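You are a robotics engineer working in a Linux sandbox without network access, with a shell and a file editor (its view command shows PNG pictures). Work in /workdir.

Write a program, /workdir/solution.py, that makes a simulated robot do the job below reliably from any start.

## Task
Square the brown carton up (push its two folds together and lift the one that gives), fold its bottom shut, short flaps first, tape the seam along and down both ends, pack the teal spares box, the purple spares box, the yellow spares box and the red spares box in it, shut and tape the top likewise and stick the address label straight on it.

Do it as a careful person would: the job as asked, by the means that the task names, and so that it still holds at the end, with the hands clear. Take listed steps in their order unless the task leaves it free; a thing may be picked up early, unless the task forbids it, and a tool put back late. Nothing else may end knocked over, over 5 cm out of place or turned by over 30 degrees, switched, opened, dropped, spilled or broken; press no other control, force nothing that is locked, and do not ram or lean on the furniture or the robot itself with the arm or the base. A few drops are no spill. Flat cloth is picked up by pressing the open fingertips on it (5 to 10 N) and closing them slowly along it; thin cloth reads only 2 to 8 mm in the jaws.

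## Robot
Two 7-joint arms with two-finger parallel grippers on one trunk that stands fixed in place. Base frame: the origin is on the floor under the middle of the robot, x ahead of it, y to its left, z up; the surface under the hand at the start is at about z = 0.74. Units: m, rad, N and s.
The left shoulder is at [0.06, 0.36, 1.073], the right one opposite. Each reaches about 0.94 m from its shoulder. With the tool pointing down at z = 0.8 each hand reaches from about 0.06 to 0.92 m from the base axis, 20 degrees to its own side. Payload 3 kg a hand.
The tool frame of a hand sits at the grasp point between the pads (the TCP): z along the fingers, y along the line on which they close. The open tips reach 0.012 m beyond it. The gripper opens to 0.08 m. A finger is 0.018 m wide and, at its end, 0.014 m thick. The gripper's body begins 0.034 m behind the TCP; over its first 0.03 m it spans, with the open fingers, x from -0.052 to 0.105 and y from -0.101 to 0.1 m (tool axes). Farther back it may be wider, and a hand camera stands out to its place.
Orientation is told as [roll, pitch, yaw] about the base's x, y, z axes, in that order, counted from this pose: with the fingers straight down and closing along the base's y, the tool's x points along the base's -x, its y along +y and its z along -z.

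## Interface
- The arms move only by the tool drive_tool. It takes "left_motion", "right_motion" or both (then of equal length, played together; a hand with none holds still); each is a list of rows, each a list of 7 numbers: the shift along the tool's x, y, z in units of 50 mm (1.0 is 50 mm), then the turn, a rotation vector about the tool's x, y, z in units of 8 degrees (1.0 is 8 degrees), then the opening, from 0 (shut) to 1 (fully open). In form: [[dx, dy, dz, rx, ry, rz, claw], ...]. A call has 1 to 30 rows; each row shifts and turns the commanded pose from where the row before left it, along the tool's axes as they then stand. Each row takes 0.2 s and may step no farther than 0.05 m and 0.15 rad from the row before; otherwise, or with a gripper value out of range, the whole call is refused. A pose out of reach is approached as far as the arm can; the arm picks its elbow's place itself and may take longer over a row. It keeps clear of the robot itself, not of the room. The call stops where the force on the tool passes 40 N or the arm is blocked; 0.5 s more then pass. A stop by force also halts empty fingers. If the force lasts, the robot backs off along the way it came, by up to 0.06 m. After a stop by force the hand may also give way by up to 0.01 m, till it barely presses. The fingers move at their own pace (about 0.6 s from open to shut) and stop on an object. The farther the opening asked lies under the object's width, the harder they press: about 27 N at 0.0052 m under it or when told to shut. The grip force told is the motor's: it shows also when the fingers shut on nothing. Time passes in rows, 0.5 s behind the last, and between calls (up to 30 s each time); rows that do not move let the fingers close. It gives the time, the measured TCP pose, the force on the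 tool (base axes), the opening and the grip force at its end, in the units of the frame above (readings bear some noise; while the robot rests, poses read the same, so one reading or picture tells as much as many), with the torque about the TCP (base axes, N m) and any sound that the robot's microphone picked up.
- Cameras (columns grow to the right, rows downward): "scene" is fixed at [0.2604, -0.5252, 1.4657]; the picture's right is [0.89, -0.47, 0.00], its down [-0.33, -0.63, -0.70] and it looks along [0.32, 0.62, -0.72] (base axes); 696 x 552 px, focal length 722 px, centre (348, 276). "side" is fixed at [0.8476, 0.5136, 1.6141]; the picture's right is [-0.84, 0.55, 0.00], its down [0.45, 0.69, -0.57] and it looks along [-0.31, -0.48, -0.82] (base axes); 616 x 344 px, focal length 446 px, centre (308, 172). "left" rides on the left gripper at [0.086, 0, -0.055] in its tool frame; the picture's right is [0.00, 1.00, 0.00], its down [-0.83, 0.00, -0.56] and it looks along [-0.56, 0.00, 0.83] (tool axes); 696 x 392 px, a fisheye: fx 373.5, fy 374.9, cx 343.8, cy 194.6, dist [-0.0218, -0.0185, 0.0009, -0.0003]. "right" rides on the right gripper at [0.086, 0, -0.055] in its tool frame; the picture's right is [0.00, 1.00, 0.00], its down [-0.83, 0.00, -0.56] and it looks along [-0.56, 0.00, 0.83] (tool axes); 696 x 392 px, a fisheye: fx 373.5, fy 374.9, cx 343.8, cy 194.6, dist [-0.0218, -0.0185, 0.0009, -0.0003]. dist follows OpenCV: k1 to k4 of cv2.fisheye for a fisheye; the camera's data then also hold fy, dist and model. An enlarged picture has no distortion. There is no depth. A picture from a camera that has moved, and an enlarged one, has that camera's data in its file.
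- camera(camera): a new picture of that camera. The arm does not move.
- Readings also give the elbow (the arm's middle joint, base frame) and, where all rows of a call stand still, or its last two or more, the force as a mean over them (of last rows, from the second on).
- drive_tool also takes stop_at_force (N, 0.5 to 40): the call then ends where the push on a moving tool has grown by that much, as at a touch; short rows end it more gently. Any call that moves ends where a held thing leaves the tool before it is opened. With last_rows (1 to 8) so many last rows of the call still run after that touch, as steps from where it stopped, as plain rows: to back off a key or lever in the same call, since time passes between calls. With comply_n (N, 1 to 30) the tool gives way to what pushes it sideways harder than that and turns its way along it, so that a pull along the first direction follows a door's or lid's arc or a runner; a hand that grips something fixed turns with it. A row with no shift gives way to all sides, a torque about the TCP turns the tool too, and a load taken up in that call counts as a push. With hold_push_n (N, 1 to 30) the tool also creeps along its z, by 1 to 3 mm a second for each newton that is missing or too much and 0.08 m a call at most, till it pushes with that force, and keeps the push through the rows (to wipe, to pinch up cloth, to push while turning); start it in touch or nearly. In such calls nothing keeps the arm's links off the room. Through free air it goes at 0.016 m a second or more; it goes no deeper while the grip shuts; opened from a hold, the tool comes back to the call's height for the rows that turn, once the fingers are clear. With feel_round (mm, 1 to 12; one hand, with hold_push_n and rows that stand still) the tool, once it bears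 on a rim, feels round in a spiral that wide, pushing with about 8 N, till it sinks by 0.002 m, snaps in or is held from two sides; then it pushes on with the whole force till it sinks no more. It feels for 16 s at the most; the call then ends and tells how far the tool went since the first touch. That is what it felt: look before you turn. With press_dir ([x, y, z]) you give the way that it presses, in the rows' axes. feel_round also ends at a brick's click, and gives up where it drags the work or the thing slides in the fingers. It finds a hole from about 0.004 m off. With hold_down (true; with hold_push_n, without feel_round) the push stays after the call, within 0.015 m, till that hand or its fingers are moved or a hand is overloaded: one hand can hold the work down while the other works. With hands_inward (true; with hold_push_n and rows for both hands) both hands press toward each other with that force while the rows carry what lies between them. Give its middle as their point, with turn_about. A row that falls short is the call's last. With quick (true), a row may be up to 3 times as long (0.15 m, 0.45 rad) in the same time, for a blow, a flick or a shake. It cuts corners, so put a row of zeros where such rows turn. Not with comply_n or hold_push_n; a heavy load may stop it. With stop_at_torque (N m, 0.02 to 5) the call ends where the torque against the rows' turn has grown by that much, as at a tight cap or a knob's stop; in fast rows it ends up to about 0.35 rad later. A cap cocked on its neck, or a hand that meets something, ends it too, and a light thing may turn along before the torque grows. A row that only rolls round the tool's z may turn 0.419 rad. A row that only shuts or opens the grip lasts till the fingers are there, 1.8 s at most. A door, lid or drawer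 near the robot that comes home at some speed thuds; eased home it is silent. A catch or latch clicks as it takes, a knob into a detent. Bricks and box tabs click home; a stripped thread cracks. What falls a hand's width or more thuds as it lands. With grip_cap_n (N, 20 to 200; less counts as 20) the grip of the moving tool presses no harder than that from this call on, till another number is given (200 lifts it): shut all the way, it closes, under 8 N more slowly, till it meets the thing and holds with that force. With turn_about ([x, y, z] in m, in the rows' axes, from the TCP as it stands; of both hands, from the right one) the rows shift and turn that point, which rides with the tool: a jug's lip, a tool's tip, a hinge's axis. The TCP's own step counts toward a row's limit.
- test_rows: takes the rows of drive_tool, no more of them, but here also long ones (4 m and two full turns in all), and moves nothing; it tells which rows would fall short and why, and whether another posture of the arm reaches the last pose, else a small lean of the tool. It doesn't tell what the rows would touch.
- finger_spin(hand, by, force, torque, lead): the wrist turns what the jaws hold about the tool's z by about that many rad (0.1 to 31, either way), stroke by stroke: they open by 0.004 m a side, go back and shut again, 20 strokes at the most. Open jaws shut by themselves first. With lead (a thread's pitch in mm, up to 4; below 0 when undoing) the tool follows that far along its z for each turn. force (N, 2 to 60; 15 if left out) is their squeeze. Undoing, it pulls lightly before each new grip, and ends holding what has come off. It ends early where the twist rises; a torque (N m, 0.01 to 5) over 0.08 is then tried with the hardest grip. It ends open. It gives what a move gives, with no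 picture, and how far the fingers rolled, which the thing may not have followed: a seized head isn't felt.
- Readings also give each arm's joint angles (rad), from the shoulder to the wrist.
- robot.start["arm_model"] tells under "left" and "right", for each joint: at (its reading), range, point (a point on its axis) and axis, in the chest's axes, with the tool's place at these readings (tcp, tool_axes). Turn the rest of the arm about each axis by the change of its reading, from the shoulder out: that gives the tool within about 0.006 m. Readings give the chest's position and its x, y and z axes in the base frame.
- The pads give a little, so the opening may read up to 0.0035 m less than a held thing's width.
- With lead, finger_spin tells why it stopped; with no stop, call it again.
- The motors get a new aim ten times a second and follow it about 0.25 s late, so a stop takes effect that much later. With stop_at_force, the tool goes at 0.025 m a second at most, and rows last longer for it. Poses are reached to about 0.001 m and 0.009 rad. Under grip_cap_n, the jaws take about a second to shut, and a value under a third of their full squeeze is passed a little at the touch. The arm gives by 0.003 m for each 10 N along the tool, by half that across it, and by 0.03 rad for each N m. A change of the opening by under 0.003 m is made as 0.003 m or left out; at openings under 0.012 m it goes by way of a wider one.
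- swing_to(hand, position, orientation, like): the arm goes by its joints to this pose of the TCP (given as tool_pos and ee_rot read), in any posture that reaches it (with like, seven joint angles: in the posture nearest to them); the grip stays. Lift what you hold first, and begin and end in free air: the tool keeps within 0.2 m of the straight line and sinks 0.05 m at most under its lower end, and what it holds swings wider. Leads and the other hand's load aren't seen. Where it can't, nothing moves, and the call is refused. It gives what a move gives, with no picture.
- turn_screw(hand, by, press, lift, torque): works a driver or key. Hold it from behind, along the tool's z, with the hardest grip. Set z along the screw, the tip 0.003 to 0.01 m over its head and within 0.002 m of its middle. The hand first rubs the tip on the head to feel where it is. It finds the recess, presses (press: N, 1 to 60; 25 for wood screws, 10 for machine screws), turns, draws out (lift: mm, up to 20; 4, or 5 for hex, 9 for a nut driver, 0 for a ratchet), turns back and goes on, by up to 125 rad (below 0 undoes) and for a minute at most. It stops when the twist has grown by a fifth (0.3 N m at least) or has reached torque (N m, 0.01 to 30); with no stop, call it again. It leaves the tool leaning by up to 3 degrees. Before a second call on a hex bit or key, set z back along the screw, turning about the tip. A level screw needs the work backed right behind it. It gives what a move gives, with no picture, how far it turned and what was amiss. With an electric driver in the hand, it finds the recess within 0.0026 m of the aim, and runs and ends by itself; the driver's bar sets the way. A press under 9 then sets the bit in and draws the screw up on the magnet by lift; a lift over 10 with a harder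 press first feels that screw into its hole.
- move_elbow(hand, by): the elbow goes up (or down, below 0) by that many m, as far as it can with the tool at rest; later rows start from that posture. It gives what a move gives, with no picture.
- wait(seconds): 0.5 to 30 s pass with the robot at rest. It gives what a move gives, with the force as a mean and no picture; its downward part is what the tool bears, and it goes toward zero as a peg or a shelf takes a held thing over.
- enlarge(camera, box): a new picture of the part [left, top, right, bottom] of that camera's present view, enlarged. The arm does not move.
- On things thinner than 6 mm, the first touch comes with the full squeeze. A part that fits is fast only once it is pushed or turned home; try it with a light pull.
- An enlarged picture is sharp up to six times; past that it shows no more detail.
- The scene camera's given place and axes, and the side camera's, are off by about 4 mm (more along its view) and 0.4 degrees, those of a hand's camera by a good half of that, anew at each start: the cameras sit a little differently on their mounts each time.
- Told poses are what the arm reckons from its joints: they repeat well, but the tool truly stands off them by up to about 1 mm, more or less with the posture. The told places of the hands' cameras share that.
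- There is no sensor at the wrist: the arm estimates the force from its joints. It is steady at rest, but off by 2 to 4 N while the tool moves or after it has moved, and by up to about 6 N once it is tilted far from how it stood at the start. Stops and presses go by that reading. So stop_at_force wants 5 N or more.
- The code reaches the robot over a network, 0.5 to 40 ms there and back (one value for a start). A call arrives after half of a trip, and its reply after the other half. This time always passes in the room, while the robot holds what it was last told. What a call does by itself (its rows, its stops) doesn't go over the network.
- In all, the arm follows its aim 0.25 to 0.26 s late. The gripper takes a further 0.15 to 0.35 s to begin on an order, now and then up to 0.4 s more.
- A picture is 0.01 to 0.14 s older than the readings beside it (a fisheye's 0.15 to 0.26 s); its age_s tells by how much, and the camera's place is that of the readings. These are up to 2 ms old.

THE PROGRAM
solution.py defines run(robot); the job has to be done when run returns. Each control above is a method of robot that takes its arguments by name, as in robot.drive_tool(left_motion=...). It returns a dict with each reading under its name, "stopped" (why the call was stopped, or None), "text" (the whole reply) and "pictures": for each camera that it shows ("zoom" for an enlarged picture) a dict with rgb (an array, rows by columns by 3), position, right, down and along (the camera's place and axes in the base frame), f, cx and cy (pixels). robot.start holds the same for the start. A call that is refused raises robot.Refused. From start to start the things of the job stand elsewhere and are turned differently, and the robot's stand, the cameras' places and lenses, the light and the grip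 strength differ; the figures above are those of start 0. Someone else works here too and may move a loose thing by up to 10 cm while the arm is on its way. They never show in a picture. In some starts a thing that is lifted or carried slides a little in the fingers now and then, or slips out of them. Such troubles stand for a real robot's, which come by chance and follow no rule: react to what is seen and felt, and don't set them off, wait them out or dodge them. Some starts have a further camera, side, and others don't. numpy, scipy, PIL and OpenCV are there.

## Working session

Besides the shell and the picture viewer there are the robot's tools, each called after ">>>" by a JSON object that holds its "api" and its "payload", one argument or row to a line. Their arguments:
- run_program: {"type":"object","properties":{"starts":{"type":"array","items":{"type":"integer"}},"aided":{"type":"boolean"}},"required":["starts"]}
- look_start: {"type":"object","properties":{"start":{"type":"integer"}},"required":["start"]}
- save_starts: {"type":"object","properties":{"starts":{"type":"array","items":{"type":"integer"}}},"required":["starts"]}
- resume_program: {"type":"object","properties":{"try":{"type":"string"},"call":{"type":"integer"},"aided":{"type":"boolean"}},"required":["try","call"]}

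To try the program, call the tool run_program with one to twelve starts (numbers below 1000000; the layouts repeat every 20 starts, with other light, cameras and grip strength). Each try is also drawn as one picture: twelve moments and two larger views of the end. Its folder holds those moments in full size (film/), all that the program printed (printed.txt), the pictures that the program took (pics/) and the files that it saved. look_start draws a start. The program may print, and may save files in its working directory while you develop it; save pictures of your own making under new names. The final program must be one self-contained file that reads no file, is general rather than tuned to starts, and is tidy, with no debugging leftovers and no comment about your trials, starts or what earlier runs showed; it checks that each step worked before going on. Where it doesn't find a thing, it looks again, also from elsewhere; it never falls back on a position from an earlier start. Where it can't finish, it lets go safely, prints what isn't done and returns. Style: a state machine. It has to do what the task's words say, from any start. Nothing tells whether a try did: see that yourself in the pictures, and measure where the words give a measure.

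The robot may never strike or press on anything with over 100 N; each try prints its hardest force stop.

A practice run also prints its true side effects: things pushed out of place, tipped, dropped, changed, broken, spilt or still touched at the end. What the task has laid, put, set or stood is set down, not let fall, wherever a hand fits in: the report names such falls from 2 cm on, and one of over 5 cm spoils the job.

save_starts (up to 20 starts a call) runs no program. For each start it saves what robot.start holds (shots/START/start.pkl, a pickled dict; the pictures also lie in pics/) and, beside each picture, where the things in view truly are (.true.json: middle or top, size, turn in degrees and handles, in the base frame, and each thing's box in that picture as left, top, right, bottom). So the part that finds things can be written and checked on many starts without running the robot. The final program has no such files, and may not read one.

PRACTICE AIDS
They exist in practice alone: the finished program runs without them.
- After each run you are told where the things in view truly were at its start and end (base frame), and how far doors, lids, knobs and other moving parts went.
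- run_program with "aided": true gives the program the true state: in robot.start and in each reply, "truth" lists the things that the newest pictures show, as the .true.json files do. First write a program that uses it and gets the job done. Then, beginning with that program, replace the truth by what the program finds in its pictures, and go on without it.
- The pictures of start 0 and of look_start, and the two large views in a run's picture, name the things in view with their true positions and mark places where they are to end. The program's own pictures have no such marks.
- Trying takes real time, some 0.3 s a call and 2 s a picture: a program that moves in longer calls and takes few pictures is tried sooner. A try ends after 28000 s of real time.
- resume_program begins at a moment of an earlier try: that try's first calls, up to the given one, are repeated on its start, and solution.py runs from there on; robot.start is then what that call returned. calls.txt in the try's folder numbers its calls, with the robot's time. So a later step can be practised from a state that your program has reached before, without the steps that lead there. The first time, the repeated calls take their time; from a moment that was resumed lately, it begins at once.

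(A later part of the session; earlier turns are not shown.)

```bash
cd /workdir; cat src/p3_things.py
```

```text
# -------------------------------------------------------------------- things

HALF_LENGTH, HALF_WIDTH = 0.112, 0.082  # to the middle of the carton's boards
HALF_HEIGHT = 0.051                     # to the hinges of the long flaps
SHORT_DROP = 0.004                      # the short flaps are hinged this much lower
FLAP = 0.08
SKIN = 0.00175                          # half the thickness of the board
BOX_SIZES = {'teal': (0.075, 0.05, 0.04), 'purple': (0.07, 0.046, 0.042),
             'yellow': (0.048, 0.048, 0.032), 'red': (0.065, 0.04, 0.025)}
LABEL_LENGTH, LABEL_WIDTH = 0.114, 0.076
FEEDER_HEIGHT = 0.075
HANDLE = vec(-0.028, -0.017, 0.029)     # these five in the frame of the lying gun
ROLL = vec(0.037, 0.008, 0.029)
ROLLER = vec(0.141, -0.050, 0.029)
NOSE = vec(0.1535, -0.05, 0.0)
BUTT = vec(-0.136, -0.017, 0.029)
ROLLER_RADIUS = 0.0125


def lattice(x, y, z):
    return np.stack(np.meshgrid(x, y, z), -1).reshape(-1, 3)


def rim(x, y, z, count=3):
    """Points along the sides of a level rectangle with half sizes x and y."""
    corners = rectangle(-x, x, -y, y)
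    steps = np.arange(count)[:, None, None] / count
    return level((corners + steps * (np.roll(corners, 1, 0) - corners)).reshape(-1, 2), z)


class FlatCarton(Thing):
    """The carton as it comes; its folds lie at y = +-0.19."""

    yaws = np.arange(-60, 61, 3)
    blocks = [(-0.132, 0.132, -0.192, 0.192, 0.013)]
    middle = 0.0

    def parts(self):
        panels = [(0.0505, -0.192, 0.192, 0.008), (0.1313, -0.187, 0.027, 0.0135),
                  (0.13, 0.033, 0.187, 0.007), (0.1313, -0.027, 0.187, 0.005)]
        return [('brown', np.array([level(rectangle(-x, x, y0, y1), z)
                                    for x, y0, y1, z in panels]))]

    def marks(self):
        return [('brown', rim(0.122, 0.182, 0.01, 8))]


class Carton(Thing):
    """The squared carton, standing or lying with its working end towards the robot.

    Its further values are its skew and how far the four flaps of that end
    (two short, two long) are folded in. The other end is shut or stands open.
    """

    yaws = np.arange(-90, 90, 3)

    def __init__(self, frame, lying, shut, short=0.0, long=0.0, loose=10.0):
        self.lying, self.shut = lying, shut
        self.shape = [(0.0, 4.0)] + [(angle, loose) for angle in (short, short, long, long)]
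        super().__init__(*frame.origin[:2], frame.yaw)
        self.below = HALF_HEIGHT + (SKIN if shut else FLAP)
        self.middle = HALF_LENGTH + SKIN if lying else self.below
        above = HALF_HEIGHT + SKIN + FLAP * cos(min(short, long))
        x, y = HALF_LENGTH + SKIN, HALF_WIDTH + SKIN - FLAP * sin(min(long, 0))
        self.blocks = [(-above, self.below, -y, y, 2 * x) if lying
                       else (-x, x, -y, y, self.below + above)]

    @property
    def skew(self):
        return self.values[3]

    @property
    def flaps(self):
        return self.values[4:]

    @property
    def top(self):
        """The frame in the middle of the upper end, at the long flaps' hinges."""
        return self.frame.moved(z=self.middle + HALF_HEIGHT)

    def placed(self, points):
        if self.lying:
            points = points @ ry(-90).T
            points[..., 1] += (points[..., 2] + self.middle) * np.tan(np.radians(self.skew))
        else:
            points = points + points[..., 1:2] * vec(np.tan(np.radians(self.skew)), 0, 0)
        return points + self.middle * UP

    def parts(self):
        faces = []
        for k, out in enumerate((vec(1, 0, 0), vec(-1, 0, 0), vec(0, 1, 0), vec(0, -1, 0))):
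            away, half = (HALF_LENGTH, HALF_WIDTH) if k < 2 else (HALF_WIDTH, HALF_LENGTH)
            hinge, along = HALF_HEIGHT - SHORT_DROP * (k < 2), np.cross(UP, out)
            outer, wide, narrow = out * (away + SKIN), along * (half + SKIN), along * (half - 0.004)
            strips = [(outer - hinge * UP, 2 * hinge * UP, wide),
                      (outer + hinge * UP,
                       FLAP * (UP * cos(self.flaps[k]) - out * sin(self.flaps[k])), narrow)]
            if not self.shut:
                strips.append((outer - hinge * UP, -FLAP * UP, narrow))
            faces += [[a - w, a + w, a + run + w, a + run - w] for a, run, w in strips]
        if self.shut:
            faces.append(level(rectangle(-HALF_LENGTH, HALF_LENGTH, -HALF_WIDTH, HALF_WIDTH),
                               -HALF_HEIGHT))
        return [('brown', self.placed(np.array(faces)))]

    def marks(self):
        x, y = HALF_LENGTH - 0.004, HALF_WIDTH - 0.004
        heights = [0.006 - self.below, 0.0, HALF_HEIGHT - 0.006]
        if abs(self.flaps).max() < 20:
            heights.append(HALF_HEIGHT + FLAP - 0.015)
        return [('brown', self.placed(np.concatenate([rim(x, y, z, 2) for z in heights])))]


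class Box(Thing):
    """A spares box; its size is along x, y and z."""

    yaws = np.arange(-90, 90, 10)

    def __init__(self, colour, size):
        super().__init__()
        self.colour, self.size = colour, vec(*size)

    @property
    def blocks(self):
        x, y, z = self.size
        return [(-x / 2, x / 2, -y / 2, y / 2, z)]

    @property
    def on_end(self):
        return self.size[2] > 0.055

    def stances(self):
        """The box lying on each of its faces."""
        x, y, z = BOX_SIZES[self.colour]
        return [Box(self.colour, size) for size in ((x, y, z), (x, z, y), (y, z, x))]

    def at(self, x, y, yaw):
        moved = Box(self.colour, self.size)
        moved.values[:] = moved.prior[:] = x, y, yaw
        return moved

    def parts(self):
        *sides, height = self.blocks[0]
        return [(self.colour, prism(rectangle(*sides), 0, height))]

    def marks(self):
        x, y, z = self.size
        return [(self.colour, rim(x / 2 - 0.005, y / 2 - 0.003, z - 0.004))]


class Label(Thing):
    """The label on its feeder; x points from its free end into the feeder."""

    yaws = np.arange(-180, 180, 6)
    blocks = [(-0.04, 0.086, -0.06, 0.06, FEEDER_HEIGHT),
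              (-0.057, 0.0, -0.038, 0.038, FEEDER_HEIGHT)]

    def parts(self):
        x, y = LABEL_LENGTH / 2, LABEL_WIDTH / 2
        return [('white', level(rectangle(-x, x, -y, y), FEEDER_HEIGHT)[None])]

    def marks(self):
        feeder = [*product((-0.01, 0.02, 0.05, 0.075), (-0.048, 0.048)),
                  *product([0.072], (-0.025, 0, 0.025))]
        return [('white', rim(0.051, 0.033, FEEDER_HEIGHT)),
                ('dark', level(np.array(feeder), FEEDER_HEIGHT))]


class Gun(Thing):
    """The tape gun on its side; x points from its handle to its roller."""

    yaws = np.arange(-180, 180, 5)
    blocks = [(-0.153, -0.02, -0.028, -0.006, 0.046), (-0.017, 0.091, -0.022, 0.038, 0.058),
              (0.007, 0.067, -0.046, 0.062, 0.058), (0.09, 0.154, -0.063, 0.0, 0.058)]

    def parts(self):
        y = HANDLE[1]
        return [('orange', prism(circle(ROLL, 0.054), 0.007, 0.0555)),
                ('red', level(circle(ROLL, 0.038), 0.0555)[None]),
                ('red', prism(rectangle(-0.1515, -0.022, y - 0.01, y + 0.01), 0.013, 0.045))]

    def marks(self):
        handle = np.c_[np.linspace(-0.145, -0.035, 8), np.full(8, HANDLE[1])]
        return [('orange', level(circle(ROLL, 0.046, 10), 0.055)),
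                ('red', level(circle(ROLL, 0.028, 6), 0.055)), ('red', level(handle, 0.04))]


class FallenGun(Gun):
    """The gun after a fall. Its further values are its pitch (nose down) and its roll."""

    stances = [(0, 0), (0, 180), (-21, -90), (-7, 90), *product((25, 50), (0, 180, 90, -90))]
    hull = np.concatenate([level(circle(ROLL, 0.054), z) for z in (0.0, 0.056)]
                          + [lattice([0.152], (-0.06, -0.04), (0.0, 0.058)),
                             lattice([-0.1515], (-0.027, -0.007), (0.013, 0.045))])

    def __init__(self, pitch, roll):
        self.shape = [(pitch, 12.0), (roll, 12.0)]
        super().__init__()

    @property
    def pitch(self):
        return self.values[3]

    @property
    def side(self):
        """The way that the side faces which is uppermost when it lies right."""
        return self.frame.R @ ry(self.pitch) @ rx(self.values[4]) @ UP

    def placed(self, points):
        attitude = ry(self.pitch) @ rx(self.values[4])
        return points @ attitude.T - (self.hull @ attitude[2]).min() * UP

    @property
    def on_edge(self):
        return abs(wrap(self.values[4], 180)) > 55

    def point(self, point):
        return self.frame(*self.placed(point))

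    def parts(self):
        roll, core, handle = super().parts()
        if self.side[2] < -0.3:
            core = 'red', core[1] - 0.0485 * UP
        return [(colour, self.placed(faces)) for colour, faces in (roll, core, handle)]

    def marks(self):
        return [(colour, self.placed(level(points[:, :2], ROLL[2])))
                for colour, points in super().marks()]

    def likeness(self, views):
        handle = self.frame.to_base(self.marks()[-1][1])
        return self.support * np.nan_to_num(share(views, 'red', handle)).mean()


class Leaflet(Thing):
    """The leaflet that leans back behind the work; its foot lies along y."""

    yaws = np.arange(-30, 31, 3)
    blocks = [(0.51 * (z - 0.033), 0.25, -0.21, 0.21, z) for z in np.linspace(0.033, 0.265, 8)]

    @staticmethod
    def on_sheet(points):
        return np.c_[points[:, 0] * sin(27), points[:, 1], points[:, 0] * cos(27)]

    def parts(self):
        return [('white', self.on_sheet(rectangle(0, 0.297, -0.21, 0.21))[None])]

    def marks(self):
        def border(foot, side):
            return self.on_sheet(np.array([*product([foot], np.linspace(-0.2, 0.2, 11)),
                                           *product((0.035, 0.07), (-side, side))]))
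        return [('white', border(0.008, 0.203)), ('dim', border(-0.012, 0.222))]


class Wall(Thing):
    """The wall to the left of the table, with a margin."""

    blocks = [(-1.0, 2.0, -0.028, 1.0, 1.0)]

    def measure(self, views):
        """Its foot is where the views grow lighter most steeply."""
        along, across = np.arange(0.42, 0.6, 0.01), np.arange(0.48, 0.8, 0.004)
        points = lattice(along, across, [TABLE]).reshape(len(across), -1, 3)
        light = sum(np.median(sample(view.light, view.project(points)), axis=1) for view in views)
        self.values[1] = across[2 + np.argmax(light[4:] - light[:-4])]


def tape_shows(views, top):
    """True if tape covers the seam from both sides, all along and down both ends."""
    wall, across = HALF_LENGTH + SKIN, top.R[:, 1]
    stations = [(top(x), UP) for x in np.linspace(-0.1, 0.1, 9)]
    stations += [(top(s * wall, 0, -down), s * top.R[:, 0])
                 for s in (1, -1) for down in (0.015, 0.024, 0.033)]

    def contrast(view, point, s):
        bands = point + s * np.linspace((0.004, 0.036), (0.013, 0.055), 5)[..., None] * across
        tape, board = np.median(sample(view.saturation, view.project(bands)), axis=0)
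        return abs(tape - board)

    def faces(view, point, normal):
        sight = view.picture['position'] - point
        return sight @ normal > 0.25 * np.linalg.norm(sight)

    return all(any(contrast(view, point, s) > 0.07 for view in views if faces(view, point, normal))
               for point, normal in stations for s in (1, -1))


def area_inside(view, carton, box):
    """How much of a box's colour a view from above shows in the open carton."""
    points = lattice(np.arange(-0.1, 0.101, 0.004), np.arange(-0.072, 0.073, 0.004), [0.06])
    return np.nansum(share([view], box.colour, carton.frame.to_base(points))) * 0.004 ** 2


class Held(Thing):
    """A thing in a hand.

    Its values tell how it has slid along the tool's axes, turned about the
    tool's y, and sprung about its z.
    """

    def __init__(self, thing, hand, grasp):
        super().__init__()
        self.values, self.prior = np.zeros((2, 5))
        self.spread = vec(0.005, 0.001, 0.005, 10, 3)
        self.thing, self.hand, self.grasp = thing, hand, grasp
        self.pose, self.opening = grasp[:2], 0.0        # the hand's, at the last look
        self.shapes = [(colour, (thing.frame.to_base(faces) - grasp.p) @ grasp.R)
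                       for colour, faces in thing.parts()]

    @property
    def frame(self):
        return self

    def to_base(self, points):
        in_tool = points @ (ry(self.values[3]) @ rz(self.values[4])).T + self.values[:3]
        return in_tool @ self.pose[1].T + self.pose[0]

    def parts(self):
        return self.shapes

    def follow(self, views, pose, opening):
        """Fit it to views taken with the hand at pose. It stays as it was if that fails."""
        self.pose, self.opening, before = pose, opening, self.values.copy()
        guesses = [(0, turn, 0) for turn in (0, 20, -20, 40, -40)]
        long_handle = isinstance(self.thing, Gun)       # one view shows no short slide along it
        if long_handle:
            guesses[1:1] = (0, 0, 8), (0, 0, -8)
            guesses += [(x - before[0], 0, 0) for x in np.arange(-0.12, 0, 0.01)]
        for slide, turn, sprung in guesses:
            self.values[:] = self.prior[:] = before + (slide, 0, 0, turn, sprung)
            self.spread[0] = 0.0001 if long_handle and len(views) == 1 and not slide else 0.005
            fit([self], views, reaches=(24, 12, 6, 3))
            if self.support > FOUND:
                return
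        self.values[:] = before

    def corrected(self, goal):
        """The goal that holds the thing as goal would, had it not slid."""
        x, _, z, turn, sprung = self.values
        R = goal.R @ rz(-sprung if abs(sprung) > 3 else 0) @ ry(-turn)
        return Goal(goal.p - R @ vec(x, 0, z), R, 0.0)
```

```bash
cd /workdir; dev/S ""; cat dev/T; sed -n 1,200p dev/harness.py | head -120
```

```text
#!/bin/bash
# T run start from to [q]: trace lines
cd /workdir; awk -v a=$3 -v b=$4 '$1>=a&&$1<=b' runs/$(printf %03d $1)_start$2/trace.txt | if [ -z "$5" ]; then sed -E 's/ q\[[^]]*\] el\[[^]]*\]//g'; else sed -E 's/F\[[^]]*\] T\[[^]]*\] //g'; fi | sed -E 's/^([0-9]+) [0-9]+s ([a-z_]+:[0-9]+>)?/\1 /; s/0\././g' | cut -c1-200
"""dev wrapper: logging, truth comparison, checkpoints"""
import sys,os,pickle,time,builtins,traceback,json
sys.path.insert(0,'/workdir/dev')
import sol
from sol import *
np.set_printoptions(precision=4,suppress=True,linewidth=220)
LOG=open('log.txt','a',buffering=1)
def log(*a): builtins.print(*a,file=LOG)
sol.print=lambda *a: (log('!!',*a),builtins.print(*a))
def r(v,n=3): return str(np.round(v,n).tolist()).replace(', ',' ')
WATCH=(); WATCHCAM=('scene',)
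def watch(s,rep):
    T=s.T; f=vec(*T['brown carton']['centre']); out=f"carton{r(f)} {T['brown carton']['yaw']}/{T['brown carton'].get('tilt')}"
    g=s.fresh.get('red tape gun')
    if g:
        R=Rotation.from_euler('xyz',rep['right_ee_rot']).as_matrix(); p=vec(*rep['right_tool_pos'])
        out+=f" gun{r((vec(*g['centre'])-p)@R*1e3,0)} h{r((vec(*g['handles'][0])-p)@R*1e3,0)} w{rep['right_grip_width']} g{rep['right_gripper_force']} F{r(rep['right_force'],0)}"
    return out
class Spy:
    def __init__(s,robot,n=0): s._r=robot; s.start=robot.start; s.Refused=robot.Refused; s.n=n; s.T={}; s.fresh={}; s.t=robot.start['time']; s.calls=open('trace.txt','a',buffering=1); s.note(robot.start)
    def note(s,rep):
        if rep.get('truth'):
            s.fresh={t['name']:t for t in rep['truth']}; s.T.update(s.fresh)
    def __getattr__(s,name):
        def f(**kw):
            if LIMIT and s.n>=LIMIT: raise Stop()
            rep=getattr(s._r,name)(**kw); s.n+=1; s.note(rep); s.t=rep.get('time',s.t)
            if name!='camera':
                fr=[x for x in traceback.extract_stack() if x.filename.endswith('sol.py') and x.name not in('move','go','both','run','travel','<lambda>')]
                fr=fr or traceback.extract_stack()[-3:-1]
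                hs=[h for h in HANDS if h+'_motion' in kw or kw.get('hand')==h] or HANDS
                heard=[l[7:] for l in rep['text'].split('\n') if l.startswith('heard')]
                line=f"{s.n} {s.t:.0f}s {'>'.join(f'{x.name}:{x.lineno}' for x in fr[-2:])} "+' '.join(f"{h[0].upper()}{r(rep[h+'_tool_pos'])} F{r(rep[h+'_force'],1)} T{r(rep[h+'_wrist_torque'],2)} w{rep[h+'_grip_width']} g{rep[h+'_gripper_force']} q{r(rep[h+'_joint angles'],1)} el{r(rep[h+'_elbow'],2)}" for h in hs)+f" {heard or ''} {rep['stopped'] or ''}"
                s.calls.write(line+'\n')
                odd=[x for x in heard if set(x.replace(',',' ').split())-{'rip'}]
                if rep['stopped'] or odd or 'out of reach' in rep['text']: log('   ',s.n,f"{fr[-1].name}:{fr[-1].lineno}",name,odd or '',(rep['stopped'] or '')[:100],[l[:150] for l in rep['text'].split('\n') if 'out of reach' in l] or '')
                if WATCH and fr[-1].name in WATCH:
                    for cam in WATCHCAM: q=s._r.camera(camera=cam); s.note(q)
                    s.n+=len(WATCHCAM); log('   W',s.n,fr[-1].name,watch(s,rep))
                if rep['left_elbow'][1]>0.45: log('    elbow',s.n,rep['left_elbow'])
            return rep
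        return f
def name(t): return t.colour if isinstance(t,Box) else type(t).__name__+('' if not isinstance(t,Carton) else '/'+'SL'[t.lying]+'os'[t.shut])
def versus(t,T):
    try:
        if isinstance(t,FlatCarton): c=T['brown carton']; yaw=c['yaw']+90; P=vec(*c['centre'])+rz(yaw)@vec(0,-.08,0); per=360
        elif isinstance(t,Carton):
            f=vec(*T['brown carton']['centre']); k=T.get('brown carton back wall'); fl=' '.join(''.join(w[0] for w in n.split()[2:4])+f"={v['now']:.0f}" for n,v in T.items() if 'now' in v and 'carton' in n and abs(v['now'])>.5)
            if k is None: return f" true front {r(f)} yaw {T['brown carton']['yaw']} {fl}"
            P=(f+k['centre'])/2; return f" err{r((t.values[:2]-P[:2])*1e3,1)} z{P[2]:.3f} yaw {T['brown carton']['yaw']} {fl}"
        elif isinstance(t,Box): c=T[t.colour+' spares box']; yaw=c['yaw']+90; P=vec(*c['centre']); per=90 if t.colour=='yellow' else 180
        elif isinstance(t,Label): c=T['address label']; yaw=c['yaw']+90; P=vec(*c['centre']); per=360
        elif isinstance(t,Gun): c=T['red tape gun']; yaw=c['yaw']; P=vec(*c['centre']); per=360
        else: return ''
        return f" err{r([*((t.values[:2]-P[:2])*1e3),wrap(t.values[2]-yaw,per)],1)}"
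    except KeyError: return ''
def desc(t,T): return f"{name(t)}{r(t.values[:2])} {r(t.values[2:],0 if len(t.values)>3 else 1)} s{t.support:.2f}{versus(t,T)}"
_ai=sol.area_inside
def _area(v,c,b):
    a=_ai(v,c,b); log('      area',b.colour,round(a*1e6)); return a
sol.area_inside=_area
_fit=sol.fit
def _f(things,*a,**k):
    _fit(things,*a,**k)
    if sys._getframe(1).f_code.co_name=='finish': log('      LABEL',desc(things[0],{}))
sol.fit=_f
_tw=sol.twist
def _twist(h,g):
    t=_tw(h,g)
    if sys._getframe(1).f_code.co_name=='travel' and abs(t-easy_yaw(h,g[0]))>150: log('      TWIST',h,round(t),round(t-easy_yaw(h,g[0])),[f'{x.name}:{x.lineno}' for x in traceback.extract_stack()[-5:-2]])
    return t
sol.twist=_twist
class Stop(BaseException): pass
STATES=[n for n,f in vars(Job).items() if callable(f)]; STATES=STATES[STATES.index('survey'):]
class DevJob(Job):
    until=None
    def shoot(s,*hands):
        v=Job.shoot(s,*hands[:1]); s.T=dict(s.robot.fresh)
        for h in hands[1:]: v+=Job.shoot(s,h); s.T.update(s.robot.fresh)
        for i,(h,x) in enumerate(zip(hands,v)): pickle.dump((x.picture,s.eyes[h].values.copy(),s.eyes[h].grey,s.arms.pose(h),s.arms.width(h),s.T),open(f'view{s.robot.n-len(hands)+i+1:03d}.pkl','wb')) if SAVE else 0
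        return v
    def find(s,t,views):
        ok=Job.find(s,t,views); v=versus(t,s.T)
        if not ok and sys._getframe(1).f_code.co_name!='look_at_carton' or ok and (isinstance(t,Carton) or t.support<0.75): log('    ',s.robot.n,'find' if ok else 'MISS',desc(t,s.T if ok else {}))
        return ok
    def still_there(s,t,views):
        ok=Job.still_there(s,t,views); log('    ',s.robot.n,'near' if ok else 'MOVED',desc(t,s.T)); return ok
    def check_hold(s,*views):
        Job.check_hold(s,*views); h=s.held; e=''
        t=s.T.get('red tape gun' if isinstance(h.thing,Gun) else h.thing.colour+' spares box')
        if t:
            c=h.thing.frame(z=h.thing.size[2]/2) if isinstance(h.thing,Box) else h.thing.frame(0,0,.029)
            e=f"true{r(((vec(*t['centre'])-h.pose[0])@h.pose[1]-(c-h.grasp.p)@h.grasp.R)*1e3,0)} tilt{t.get('tilt')}"
        log('    ',s.robot.n,'SLID' if abs(h.values[3])>5 or abs(h.values[:3]).max()>.006 or h.support<.6 else 'held',name(h.thing),r(h.values*[1e3,1e3,1e3,1,1],1),f's{h.support:.2f}',e)
    def choose_place(s):
        p=Job.choose_place(s); log('     place',r(p.origin[:2]),*[r(e.values*[1e3,1e3,1e3,1,1,1],1) for e in s.eyes.values()],desc(s.leaflet,{})); return p
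def wrapstate(n):
    def f(s,*a,**k):
        if not a and not k and sys._getframe(1).f_code.co_name=='run':
            log(f'[{s.robot.n}|{s.robot.t:.0f}s] {n}')
            d={k:v for k,v in vars(s).items() if k not in('robot','arms','survey','state')}; pickle.dump((n,d,s.arms.aim,s.arms.grip),open(f'ck{s.robot.n:03d}.pkl','wb'))
            if n==s.until or DROPS and n=='right_gun' and max(s.visits.values())>6: raise Stop()
        return getattr(Job,n)(s,*a,**k)
    f.__name__=n; return f
for n in STATES: setattr(DevJob,n,wrapstate(n))
SAVE=True
def main(robot,ck=None,until=None,state=None,watch=(),cams=('scene',),limit=None):
    global WATCH,WATCHCAM,LIMIT; WATCH=watch; WATCHCAM=cams; LIMIT=limit
    if isinstance(ck,(int,tuple)):
        import glob,re
        c=[]
        for run in (ck if isinstance(ck,tuple) else (ck,)):
          for f in glob.glob(f'/workdir/runs/{run:03d}_*/log.txt'):
            for m in re.finditer(r'^\[(\d+)\|(\d+)s\]',open(f).read(),re.M):
                if abs(int(m[2])-robot.start['time'])<40:
                    p=f'{os.path.dirname(f)}/ck{int(m[1]):03d}.pkl'; a=pickle.load(open(p,'rb'))[2]
                    c.append((abs(int(m[2])-robot.start['time'])*.001+sum(np.linalg.norm(a[h][0]-robot.start[h+'_tool_pos']) for h in HANDS),p))
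        ck=min(c)[1]; log('from',ck,sorted(c)[:2])
    n=int(ck[-7:-4]) if ck else 0
    job=DevJob(Spy(robot,n)); job.until=until
```

>>> {"api": "run_program", "payload": {
  "starts": [86,87],
  "aided": true
}}

```text
start 86: the program ran to its end; ended at 1606 s after 787 calls; force stops 0; side effects: none; picture: runs/118_start86/film.png
truly, at the start (base frame, m): brown carton middle [0.48, -0.072, 0.742], turned -82.0 degrees; teal spares box middle [0.64, 0.364, 0.76], turned -93.0 degrees; brown carton inside top [0.436, -0.078, 0.823], turned -82.0 degrees; purple spares box middle [0.578, 0.242, 0.761], turned -102.0 degrees; yellow spares box middle [0.463, 0.169, 0.756], turned 165.0 degrees; red spares box middle [0.465, 0.268, 0.752], turned 159.0 degrees; address label middle [0.759, 0.119, 0.815], turned -130.0 degrees; brown carton back top flap middle [0.593, -0.218, 0.751], turned to 0.0 degrees (shut 90.0, open 0.0); brown carton right top flap middle [0.593, -0.248, 0.745], turned to -0.0 degrees (shut 90.0, open 0.0); brown carton front top flap middle [0.571, -0.059, 0.742], turned to 0.0 degrees (shut 90.0, open 0.0); brown carton left top flap middle [0.563, -0.03, 0.748], turned to 0.0 degrees (shut 90.0, open 0.0); brown carton back wall middle [0.502, -0.23, 0.751], turned to 178.0 degrees (shut 90.0, open 0.0); brown carton right wall middle [0.506, -0.26, 0.745], turned to 2.0 degrees (shut 90.0, open 0.0); brown carton left wall middle [0.476, -0.042, 0.748], turned to 2.0 degrees (shut 90.0, open 0.0); brown carton back bottom flap middle [0.412, -0.243, 0.751], turned to 0.0 degrees (shut 90.0, open 0.0); brown carton right bottom flap middle [0.42, -0.272, 0.745], turned to -0.0 degrees (shut 90.0, open 0.0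)
truly, at the end (base frame, m): brown carton middle [0.465, -0.038, 0.792], turned 21.0 degrees; teal spares box middle [0.511, -0.148, 0.764], turned -158.0 degrees; brown carton inside top [0.495, -0.114, 0.748], turned 21.0 degrees; purple spares box middle [0.484, -0.074, 0.764], turned 22.0 degrees; yellow spares box middle [0.511, -0.143, 0.799], turned -158.0 degrees; red spares box middle [0.484, -0.076, 0.798], turned 22.0 degrees; address label middle [0.759, 0.119, 0.815], turned -130.0 degrees; brown carton back top flap middle [0.519, -0.158, 0.867], turned to 53.4 degrees (shut 90.0, open 0.0); brown carton back wall middle [0.531, -0.188, 0.792], turned to 92.3 degrees (shut 90.0, open 0.0); brown carton left top flap middle [0.431, -0.138, 0.84], turned to 88.8 degrees (shut 90.0, open 0.0); brown carton front top flap middle [0.477, -0.069, 0.867], turned to 53.3 degrees (shut 90.0, open 0.0); brown carton right top flap middle [0.565, -0.088, 0.835], turned to 95.2 degrees (shut 90.0, open 0.0); brown carton left wall middle [0.394, -0.154, 0.792], turned to 87.7 degrees (shut 90.0, open 0.0); brown carton back bottom flap middle [0.516, -0.15, 0.742], turned to 90.0 degrees (shut 90.0, open 0.0); brown carton right wall middle [0.602, -0.072, 0.792], turned to 87.7 degrees (shut 90.0, open 0.0); red tape gun middle [0.698, -0.463, 0.769], turned 6.0 degrees
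truly, parts that move: brown carton back top flap turns from 90 (shut) to 0 (open) degrees: 0 at the start, -36 to 90.4 on the way, 53.4 at the end; brown carton right top flap turns from 90 (shut) to 0 (open) degrees: -0 at the start, -0 to 157.8 on the way, 95.2 at the end; brown carton front top flap turns from 90 (shut) to 0 (open) degrees: 0 at the start, -35.9 to 90.3 on the way, 53.3 at the end; brown carton left top flap turns from 90 (shut) to 0 (open) degrees: 0 at the start, 0 to 144.1 on the way, 88.8 at the end; brown carton back wall turns from 90 (shut) to 0 (open) degrees: 178 at the start, 45 to 178 on the way, 92.3 at the end; brown carton right wall turns from 90 (shut) to 0 (open) degrees: 2 at the start, 2 to 135 on the way, 87.7 at the end; brown carton left wall turns from 90 (shut) to 0 (open) degrees: 2 at the start, 2 to 135 on the way, 87.7 at the end; brown carton back bottom flap turns from 90 (shut) to 0 (open) degrees: 0 at the start, -28.6 to 90.4 on the way, 90 at the end
tape: the tape does not stick to the far wall
tape: the tape does not stick to the far wall
tape: the tape does not stick to the far wall
tape: the tape does not stick to the far wall
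tape: the tape does not stick to the far wall
tape: the tape does not stick to the far wall
tape: the tape does not stick to the far wall
tape: the tape does not stick to the far wall
Not done: tape its top, stick the label on

start 87: the program ran to its end; ended at 1096 s after 507 calls; force stops 0; side effects: none; picture: runs/118_start87/film.png
truly, at the start (base frame, m): brown carton middle [0.482, 0.039, 0.742], turned -82.0 degrees; teal spares box middle [0.419, 0.385, 0.76], turned 49.0 degrees; brown carton inside top [0.438, 0.033, 0.823], turned -82.0 degrees; purple spares box middle [0.472, 0.277, 0.761], turned 3.0 degrees; yellow spares box middle [0.522, 0.43, 0.756], turned 39.0 degrees; red spares box middle [0.585, 0.273, 0.752], turned -96.0 degrees; address label middle [0.713, 0.142, 0.815], turned -81.0 degrees; brown carton back wall middle [0.503, -0.12, 0.751], turned to 178.0 degrees (shut 90.0, open 0.0); brown carton back bottom flap middle [0.413, -0.132, 0.751], turned to 0.0 degrees (shut 90.0, open 0.0); brown carton left wall middle [0.478, 0.069, 0.748], turned to 2.0 degrees (shut 90.0, open 0.0); brown carton right wall middle [0.507, -0.15, 0.745], turned to 2.0 degrees (shut 90.0, open 0.0); brown carton back top flap middle [0.594, -0.108, 0.751], turned to 0.0 degrees (shut 90.0, open 0.0); brown carton front bottom flap middle [0.392, 0.027, 0.742], turned to 0.0 degrees (shut 90.0, open 0.0); brown carton left bottom flap middle [0.392, 0.057, 0.748], turned to 0.0 degrees (shut 90.0, open 0.0); brown carton right bottom flap middle [0.42, -0.161, 0.745], turned to -0.0 degrees (shut 90.0, open 0.0); brown carton front top flap middle [0.573, 0.051, 0.742], turned to 0.0 degrees (shut 90.0, open 0.0)
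truly, at the end (base frame, m): brown carton middle [0.485, -0.025, 0.792], turned 29.0 degrees; brown carton inside top [0.525, -0.096, 0.748], turned 29.0 degrees; purple spares box middle [0.508, -0.06, 0.764], turned -150.0 degrees; yellow spares box middle [0.546, -0.127, 0.799], turned 30.0 degrees; red spares box middle [0.506, -0.057, 0.798], turned 30.0 degrees; address label middle [0.513, -0.056, 0.845], turned -60.0 degrees; brown carton back top flap middle [0.55, -0.129, 0.843], turned to 90.2 degrees (shut 90.0, open 0.0); brown carton left top flap middle [0.465, -0.129, 0.839], turned to 90.0 degrees (shut 90.0, open 0.0); brown carton back wall middle [0.57, -0.165, 0.792], turned to 92.0 degrees (shut 90.0, open 0.0); red tape gun middle [0.543, -0.418, 0.769], turned 18.0 degrees; brown carton front top flap middle [0.505, -0.06, 0.843], turned to 90.3 degrees (shut 90.0, open 0.0); brown carton left wall middle [0.43, -0.15, 0.792], turned to 88.0 degrees (shut 90.0, open 0.0); brown carton right top flap middle [0.59, -0.061, 0.833], turned to 98.1 degrees (shut 90.0, open 0.0); brown carton back bottom flap middle [0.55, -0.129, 0.742], turned to 90.0 degrees (shut 90.0, open 0.0); brown carton left bottom flap middle [0.465, -0.129, 0.745], turned to 89.7 degrees (shut 90.0, open 0.0); label feeder middle [0.738, 0.146, 0.777], turned -81.0 degrees
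truly, parts that move: brown carton back wall turns from 90 (shut) to 0 (open) degrees: 178 at the start, 45 to 178 on the way, 92 at the end; brown carton back bottom flap turns from 90 (shut) to 0 (open) degrees: 0 at the start, -28.6 to 90.4 on the way, 90 at the end; brown carton left wall turns from 90 (shut) to 0 (open) degrees: 2 at the start, 2 to 135 on the way, 88 at the end; brown carton right wall turns from 90 (shut) to 0 (open) degrees: 2 at the start, 2 to 135 on the way, 88 at the end; brown carton back top flap turns from 90 (shut) to 0 (open) degrees: 0 at the start, -36.6 to 90.5 on the way, 90.2 at the end; brown carton front bottom flap turns from 90 (shut) to 0 (open) degrees: 0 at the start, -27.8 to 90.3 on the way, 90 at the end; brown carton left bottom flap turns from 90 (shut) to 0 (open) degrees: 0 at the start, 0 to 148.6 on the way, 89.7 at the end; brown carton right bottom flap turns from 90 (shut) to 0 (open) degrees: -0 at the start, -0 to 154.1 on the way, 90.3 at the end
```

```bash
cd /workdir; cp dev/good_117.py solution.py; grep -n "tape\|!!\|held\|SLID" runs/118_start86/log.txt | cut -c1-170 | sed -n 1,70p
```

```text
25:[104|277s] tape
30:     119 held Gun [0.0 0.4 1.4 0.9 0.7] s0.87 true[0.0 0.0 1.0] tilt0
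31:     123 held Gun [2.3 1.0 1.7 1.1 -0.1] s0.68 true[0.0 1.0 1.0] tilt91
33:     129 held Gun [2.3 0.6 1.5 1.3 0.1] s0.89 true[1.0 1.0 1.0] tilt91
34:     142 held Gun [0.3 1.0 2.1 2.1 -0.1] s0.95 true[-1.0 1.0 1.0] tilt91
35:     146 held Gun [0.3 1.2 1.6 1.6 -0.0] s0.95 true[-0.0 1.0 1.0] tilt90
37:     157 held Gun [0.4 1.0 2.0 2.0 3.5] s0.95 true[-2.0 -2.0 2.0] tilt91
38:     159 held Gun [0.4 0.7 1.9 1.4 0.1] s0.95 true[-2.0 -0.0 1.0] tilt89
40:[169|402s] check_tape
65:     272 held teal [-2.2 -0.5 1.4 -0.5 0.2] s1.00 true[0.0 -1.0 0.0] tilt0
66:     275 held teal [-2.1 -0.7 1.3 0.3 0.3] s1.00 true[-0.0 -0.0 0.0] tilt0
76:     301 held purple [-1.8 -0.3 1.0 -0.9 0.4] s1.00 true[-1.0 -1.0 -0.0] tilt0
77:     305 held purple [-2.2 -0.6 0.4 0.4 0.6] s1.00 true[-0.0 1.0 -1.0] tilt0
86:     331 held yellow [-0.1 -0.6 0.3 -1.6 0.4] s1.00 true[0.0 -0.0 0.0] tilt0
87:     334 held yellow [-0.1 -0.4 0.7 -1.2 0.4] s1.00 true[1.0 -0.0 1.0] tilt0
95:     360 held red [-0.0 -0.5 0.0 -0.1 0.1] s1.00 true[-0.0 -0.0 -0.0] tilt0
96:     363 held red [0.3 -0.8 -1.1 0.9 0.3] s1.00 true[1.0 1.0 0.0] tilt1
110:[406|884s] tape
115:     421 held Gun [-0.0 0.2 1.2 0.3 1.3] s0.84 true[0.0 -0.0 0.0] tilt0
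116:     425 held Gun [2.3 1.2 1.8 1.2 -0.2] s0.68 true[0.0 0.0 1.0] tilt91
118:     431 held Gun [2.3 1.0 1.9 1.1 0.1] s0.95 true[0.0 1.0 1.0] tilt91
119:!! tape: the tape does not stick to the far wall
121:     442 held Gun [2.3 0.3 0.7 1.8 0.4] s0.95 true[-1.0 0.0 2.0] tilt93
122:     444 held Gun [2.2 0.2 1.0 1.8 0.4] s0.96 true[-2.0 1.0 2.0] tilt91
124:[454|975s] tape
129:     469 held Gun [-0.0 0.4 0.9 0.7 0.9] s0.86 true[-0.0 0.0 -0.0] tilt0
130:     473 held Gun [2.2 0.9 1.2 1.2 -0.2] s0.69 true[0.0 1.0 0.0] tilt91
132:     479 held Gun [2.2 0.8 0.7 1.0 -0.1] s0.95 true[1.0 1.0 -0.0] tilt91
133:!! tape: the tape does not stick to the far wall
135:     489 held Gun [2.2 0.4 0.5 2.1 0.2] s0.95 true[-1.0 0.0 1.0] tilt93
136:     491 held Gun [2.1 0.3 0.4 2.3 0.4] s0.95 true[-1.0 -0.0 1.0] tilt91
138:[501|1064s] tape
143:     516 held Gun [-0.0 0.3 0.9 0.4 1.1] s0.86 true[0.0 -0.0 -0.0] tilt0
144:     520 held Gun [2.4 0.9 1.2 0.9 -0.2] s0.66 true[0.0 0.0 -0.0] tilt91
146:     526 held Gun [2.4 0.9 0.9 0.9 0.0] s0.95 true[0.0 0.0 0.0] tilt91
147:!! tape: the tape does not stick to the far wall
149:     536 held Gun [2.4 0.3 0.7 2.0 0.3] s0.95 true[-1.0 0.0 1.0] tilt93
150:     538 held Gun [2.4 0.3 0.5 2.1 0.4] s0.95 true[-2.0 -0.0 1.0] tilt91
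152:[548|1152s] tape
157:     563 held Gun [-0.0 0.3 1.4 0.0 1.2] s0.88 true[-0.0 0.0 1.0] tilt0
158:     567 held Gun [2.7 0.9 2.1 0.8 -0.1] s0.68 true[0.0 1.0 2.0] tilt91
160:     573 held Gun [2.7 0.7 2.1 0.5 -0.0] s0.95 true[0.0 0.0 2.0] tilt91
161:!! tape: the tape does not stick to the far wall
163:     583 held Gun [2.7 0.4 1.4 1.8 0.4] s0.95 true[-2.0 0.0 2.0] tilt93
164:     585 held Gun [2.7 0.3 1.4 1.9 0.5] s0.96 true[-2.0 1.0 2.0] tilt91
166:[595|1241s] tape
171:     610 held Gun [-0.0 0.2 1.5 0.7 1.1] s0.92 true[-0.0 -0.0 0.0] tilt0
172:     614 held Gun [2.6 1.0 1.6 1.1 -0.1] s0.67 true[-0.0 -0.0 1.0] tilt91
174:     620 held Gun [2.6 1.0 1.3 0.9 -0.0] s0.95 true[0.0 0.0 1.0] tilt91
175:!! tape: the tape does not stick to the far wall
177:     630 held Gun [2.6 0.6 0.7 1.8 0.2] s0.95 true[-1.0 1.0 1.0] tilt92
178:     632 held Gun [2.5 0.4 0.8 1.8 0.4] s0.96 true[-1.0 1.0 1.0] tilt91
180:[642|1332s] tape
185:     657 held Gun [-0.0 0.3 1.6 0.3 0.8] s0.86 true[-0.0 -0.0 1.0] tilt0
186:     661 held Gun [2.3 1.0 1.9 0.7 -0.2] s0.67 true[-0.0 -0.0 1.0] tilt91
188:     667 held Gun [2.4 0.7 1.8 0.6 -0.1] s0.95 true[-0.0 1.0 1.0] tilt91
189:!! tape: the tape does not stick to the far wall
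191:     678 held Gun [2.3 0.3 1.3 1.3 0.3] s0.95 true[-2.0 1.0 1.0] tilt92
192:     680 held Gun [2.3 0.1 1.7 1.6 0.3] s0.96 true[-1.0 0.0 1.0] tilt91
194:[690|1423s] tape
199:     705 held Gun [0.0 0.3 0.8 0.2 1.3] s0.86 true[0.0 -1.0 -0.0] tilt0
200:     709 held Gun [2.3 1.0 1.2 1.1 -0.0] s0.67 true[0.0 0.0 0.0] tilt91
202:     715 held Gun [2.3 0.9 1.0 0.8 -0.1] s0.95 true[0.0 -0.0 0.0] tilt91
203:!! tape: the tape does not stick to the far wall
205:     726 held Gun [2.3 0.4 0.6 2.5 0.3] s0.95 true[-1.0 0.0 1.0] tilt93
206:     728 held Gun [2.2 0.4 0.5 2.5 0.4] s0.95 true[-2.0 1.0 1.0] tilt91
208:[738|1514s] tape
213:     753 held Gun [-0.0 0.2 1.7 0.7 0.9] s0.88 true[1.0 -0.0 0.0] tilt0
214:     757 held Gun [2.7 0.9 1.6 0.9 -0.1] s0.71 true[-0.0 0.0 1.0] tilt91
216:     763 held Gun [2.7 0.9 1.1 0.7 -0.1] s0.95 true[0.0 -0.0 1.0] tilt91
```

```bash
cd /workdir; dev/T 118 86 126 142; echo; dev/T 118 86 428 440; echo; dev/T 118 86 477 488; sed -n 110,136p runs/118_start86/log.txt | grep -v held | cut -c1-200
```

```text
126 tape:1975 L[.508 -.107 .977] F[.8 .1 2.9] T[.12 .2 .28] w.0558 g.8  
127 tape:1976 L[.508 -.108 .938] F[.7 .2 11.4] T[.21 .2 .54] w.0545 g.0  
128 tape_far_end:2002 R[.684 -.013 1.065] F[1.6 -1.9 -4.5] T[.37 -.01 .39] w.0221 g21.5  
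130 roll:1995 R[.67 -.023 1.05] F[1.9 -2.9 -5.8] T[.57 .15 .35] w.0221 g21.4  
131 roll:1995 R[.661 -.027 1.051] F[5.4 -1.6 -4.4] T[.62 -.31 .41] w.0221 g2.8  
132 roll:1995 R[.659 -.028 1.05] F[5.7 -.9 -5.6] T[.79 -.34 .24] w.0221 g21.5  
133 roll:1995 R[.658 -.03 1.05] F[5.1 .4 -6.4] T[.84 -.26 .31] w.0221 g21.1  
134 roll:1995 R[.656 -.031 1.051] F[6.3 -.2 -4.7] T[.89 -.47 .35] w.0224 g2.5 ['rip'] 
135 roll:1995 R[.653 -.032 1.051] F[6.0 .9 -6.5] T[1.0 -.55 .49] w.0224 g21.1  
136 roll:1995 R[.652 -.032 1.097] F[5.3 -.8 -3.8] T[.58 -.33 .29] w.0228 g21.1 ['rip'] 
137 roll:1995 R[.643 -.036 1.108] F[1.7 -.1 -.4] T[.56 .18 .48] w.0221 g21.0 ['rip'] 
138 roll:1995 R[.641 -.036 1.108] F[3.8 1.7 16.7] T[.34 .14 .47] w.0221 g21.0  
139 roll:1995 R[.615 -.05 1.108] F[4.1 -1.3 11.2] T[.57 .05 .57] w.0221 g2.7 ['rip'] 
140 tape:1978 L[.504 -.034 .97] F[.1 -.9 -.6] T[.15 .08 .46] w.0795 g.0  
141 tape:1980 L[.503 -.035 .939] F[-1.4 -1.6 14.8] T[.04 .11 .38] w.0795 g.5  

428 tape:1975 L[.501 -.108 .897] F[-1.6 -.5 4.2] T[.05 -.18 .27] w.0558 g.5  
429 tape:1976 L[.501 -.109 .858] F[.0 1.0 17.0] T[.27 .17 .45] w.0545 g.1  
430 tape_far_end:2002 R[.673 -.012 .988] F[3.2 -1.6 -4.5] T[.4 .15 .47] w.0221 g21.1  
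432 roll:1995 R[.659 -.022 .973] F[2.2 -1.2 -5.4] T[.53 .07 .4] w.0221 g21.5  
433 roll:1995 R[.65 -.027 .973] F[5.2 .9 -5.0] T[.85 -.33 .43] w.0221 g2.6  
434 roll:1995 R[.648 -.028 .973] F[5.0 .7 -5.2] T[.81 -.39 .58] w.0221 g21.4  
435 roll:1995 R[.647 -.028 .974] F[5.6 1.2 -5.0] T[.89 -.39 .5] w.0221 g2.9  
436 roll:1995 R[.645 -.03 .974] F[6.0 1.0 -4.0] T[.64 -.6 .36] w.0224 g2.7 ['rip'] 
437 roll:1995 R[.642 -.031 .974] F[6.8 1.4 -6.1] T[.81 -.5 .62] w.0224 g21.3  
438 roll:1995 R[.641 -.032 1.02] F[5.0 1.0 -4.5] T[.54 -.17 .43] w.0228 g2.7  
439 wait:244 L[.501 -.109 .858] F[1.9 -.9 16.1] T[.26 .16 .45] w.0545 g.1 R[.641 -.032 1.019] F[5.1 1.1 -4.5] T[.58 -.2 .44] w.0228 g21.1  
440 let_go:1474 L[.497 -.109 .876] F[1.2 .5 3.1] T[.22 .03 .02] w.0561 g.5  

477 tape:1976 L[.497 -.112 .858] F[-3.4 .9 13.9] T[.18 -.06 .28] w.0548 g.0  
478 tape_far_end:2002 R[.67 -.016 .986] F[2.0 -1.6 -4.8] T[.42 .03 .49] w.0221 g21.1  
480 roll:1995 R[.655 -.025 .971] F[1.7 -2.0 -5.3] T[.64 .18 .45] w.0221 g21.0  
481 roll:1995 R[.646 -.03 .972] F[6.2 .0 -4.0] T[.77 -.52 .59] w.0221 g21.8  
482 roll:1995 R[.645 -.031 .972] F[5.0 -.6 -4.0] T[.89 -.44 .42] w.0221 g21.3  
483 roll:1995 R[.642 -.032 .972] F[7.0 -.4 -5.0] T[.91 -.34 .67] w.0224 g2.8 ['rip'] 
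484 roll:1995 R[.639 -.034 .972] F[7.4 .9 -4.6] T[.82 -.58 .81] w.0224 g2.4  
485 roll:1995 R[.639 -.034 1.018] F[4.0 .5 -3.7] T[.56 -.16 .45] w.0228 g21.1  
486 wait:244 L[.497 -.112 .858] F[-3.2 .6 12.8] T[.16 -.06 .28] w.0548 g.1 R[.639 -.034 1.018] F[4.0 .6 -3.8] T[.57 -.16 .46] w.0228 g2.8  
487 let_go:1474 L[.493 -.113 .878] F[.6 -.6 1.8] T[.2 -.03 -.11] w.0561 g1.3  
488 put_down:1618 R[.621 -.39 1.154] F[2.2 -2.7 -6.4] T[.66 .17 .31] w.0221 g2.9 ['snap'] 
[406|884s] tape
     409 find Carton/Ss[0.527 -0.093] [29.0 -2.0 88.0 88.0 53.0 52.0] s0.99 err[0.9 -0.4] z0.792 yaw 29.0 ft=51 bt=50 lt=89 rt=96 bw=92 rw=88 lw=88 rb=90 lb=90
     409 find Carton/Ss[0.527 -0.093] [29.0 -2.0 88.0 88.0 88.0 86.0] s0.86 err[1.0 -0.3] z0.792 yaw 29.0 ft=51 bt=50 lt=89 rt=96 bw=92 rw=88 lw=88 rb=90 lb=90
     413 near Gun[0.699 -0.463] [6.5] s0.98 err[-0.7 1.2 0.5]
     415 near Gun[0.699 -0.463] [6.5] s0.93 err[-0.8 1.4 0.5]
     427 near Carton/Ss[0.53 -0.091] [29.0 -2.0 88.0 88.0 54.0 53.0] s0.94 err[3.0 1.6] z0.792 yaw 29.0 ft=51 bt=50 lt=89 rt=96 lw=88 bw=92 lb=90 fb=90
!! tape: the tape does not stick to the far wall
    441 put_down:1618 drive_tool ['snap']  
     450 near Gun[0.696 -0.463] [6.4] s0.98
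[454|975s] tape
     457 find Carton/Ss[0.524 -0.096] [28.0 -2.0 88.0 88.0 55.0 54.0] s0.99 err[0.5 -0.7] z0.792 yaw 28.0 bt=53 ft=53 lt=89 rt=96 bw=92 rw=88 lw=88 rb=90 lb=90
     457 find Carton/Ss[0.524 -0.096] [28.0 -2.0 88.0 88.0 88.0 86.0] s0.85 err[0.5 -0.7] z0.792 yaw 28.0 bt=53 ft=53 lt=89 rt=96 bw=92 rw=88 lw=88 rb=90 lb=90
     461 near Gun[0.696 -0.463] [6.4] s0.98 err[-1.5 0.9 0.4]
     463 near Gun[0.696 -0.463] [6.5] s0.93 err[-1.6 1.0 0.5]
     475 near Carton/Ss[0.526 -0.093] [28.0 -2.0 88.0 88.0 56.0 56.0] s0.96 err[2.9 2.4] z0.792 yaw 28.0 ft=53 bt=53 lt=89 rt=96 lw=88 bw=92 lb=90 fb=90
!! tape: the tape does not stick to the far wall
    488 put_down:1618 drive_tool ['snap']  
```

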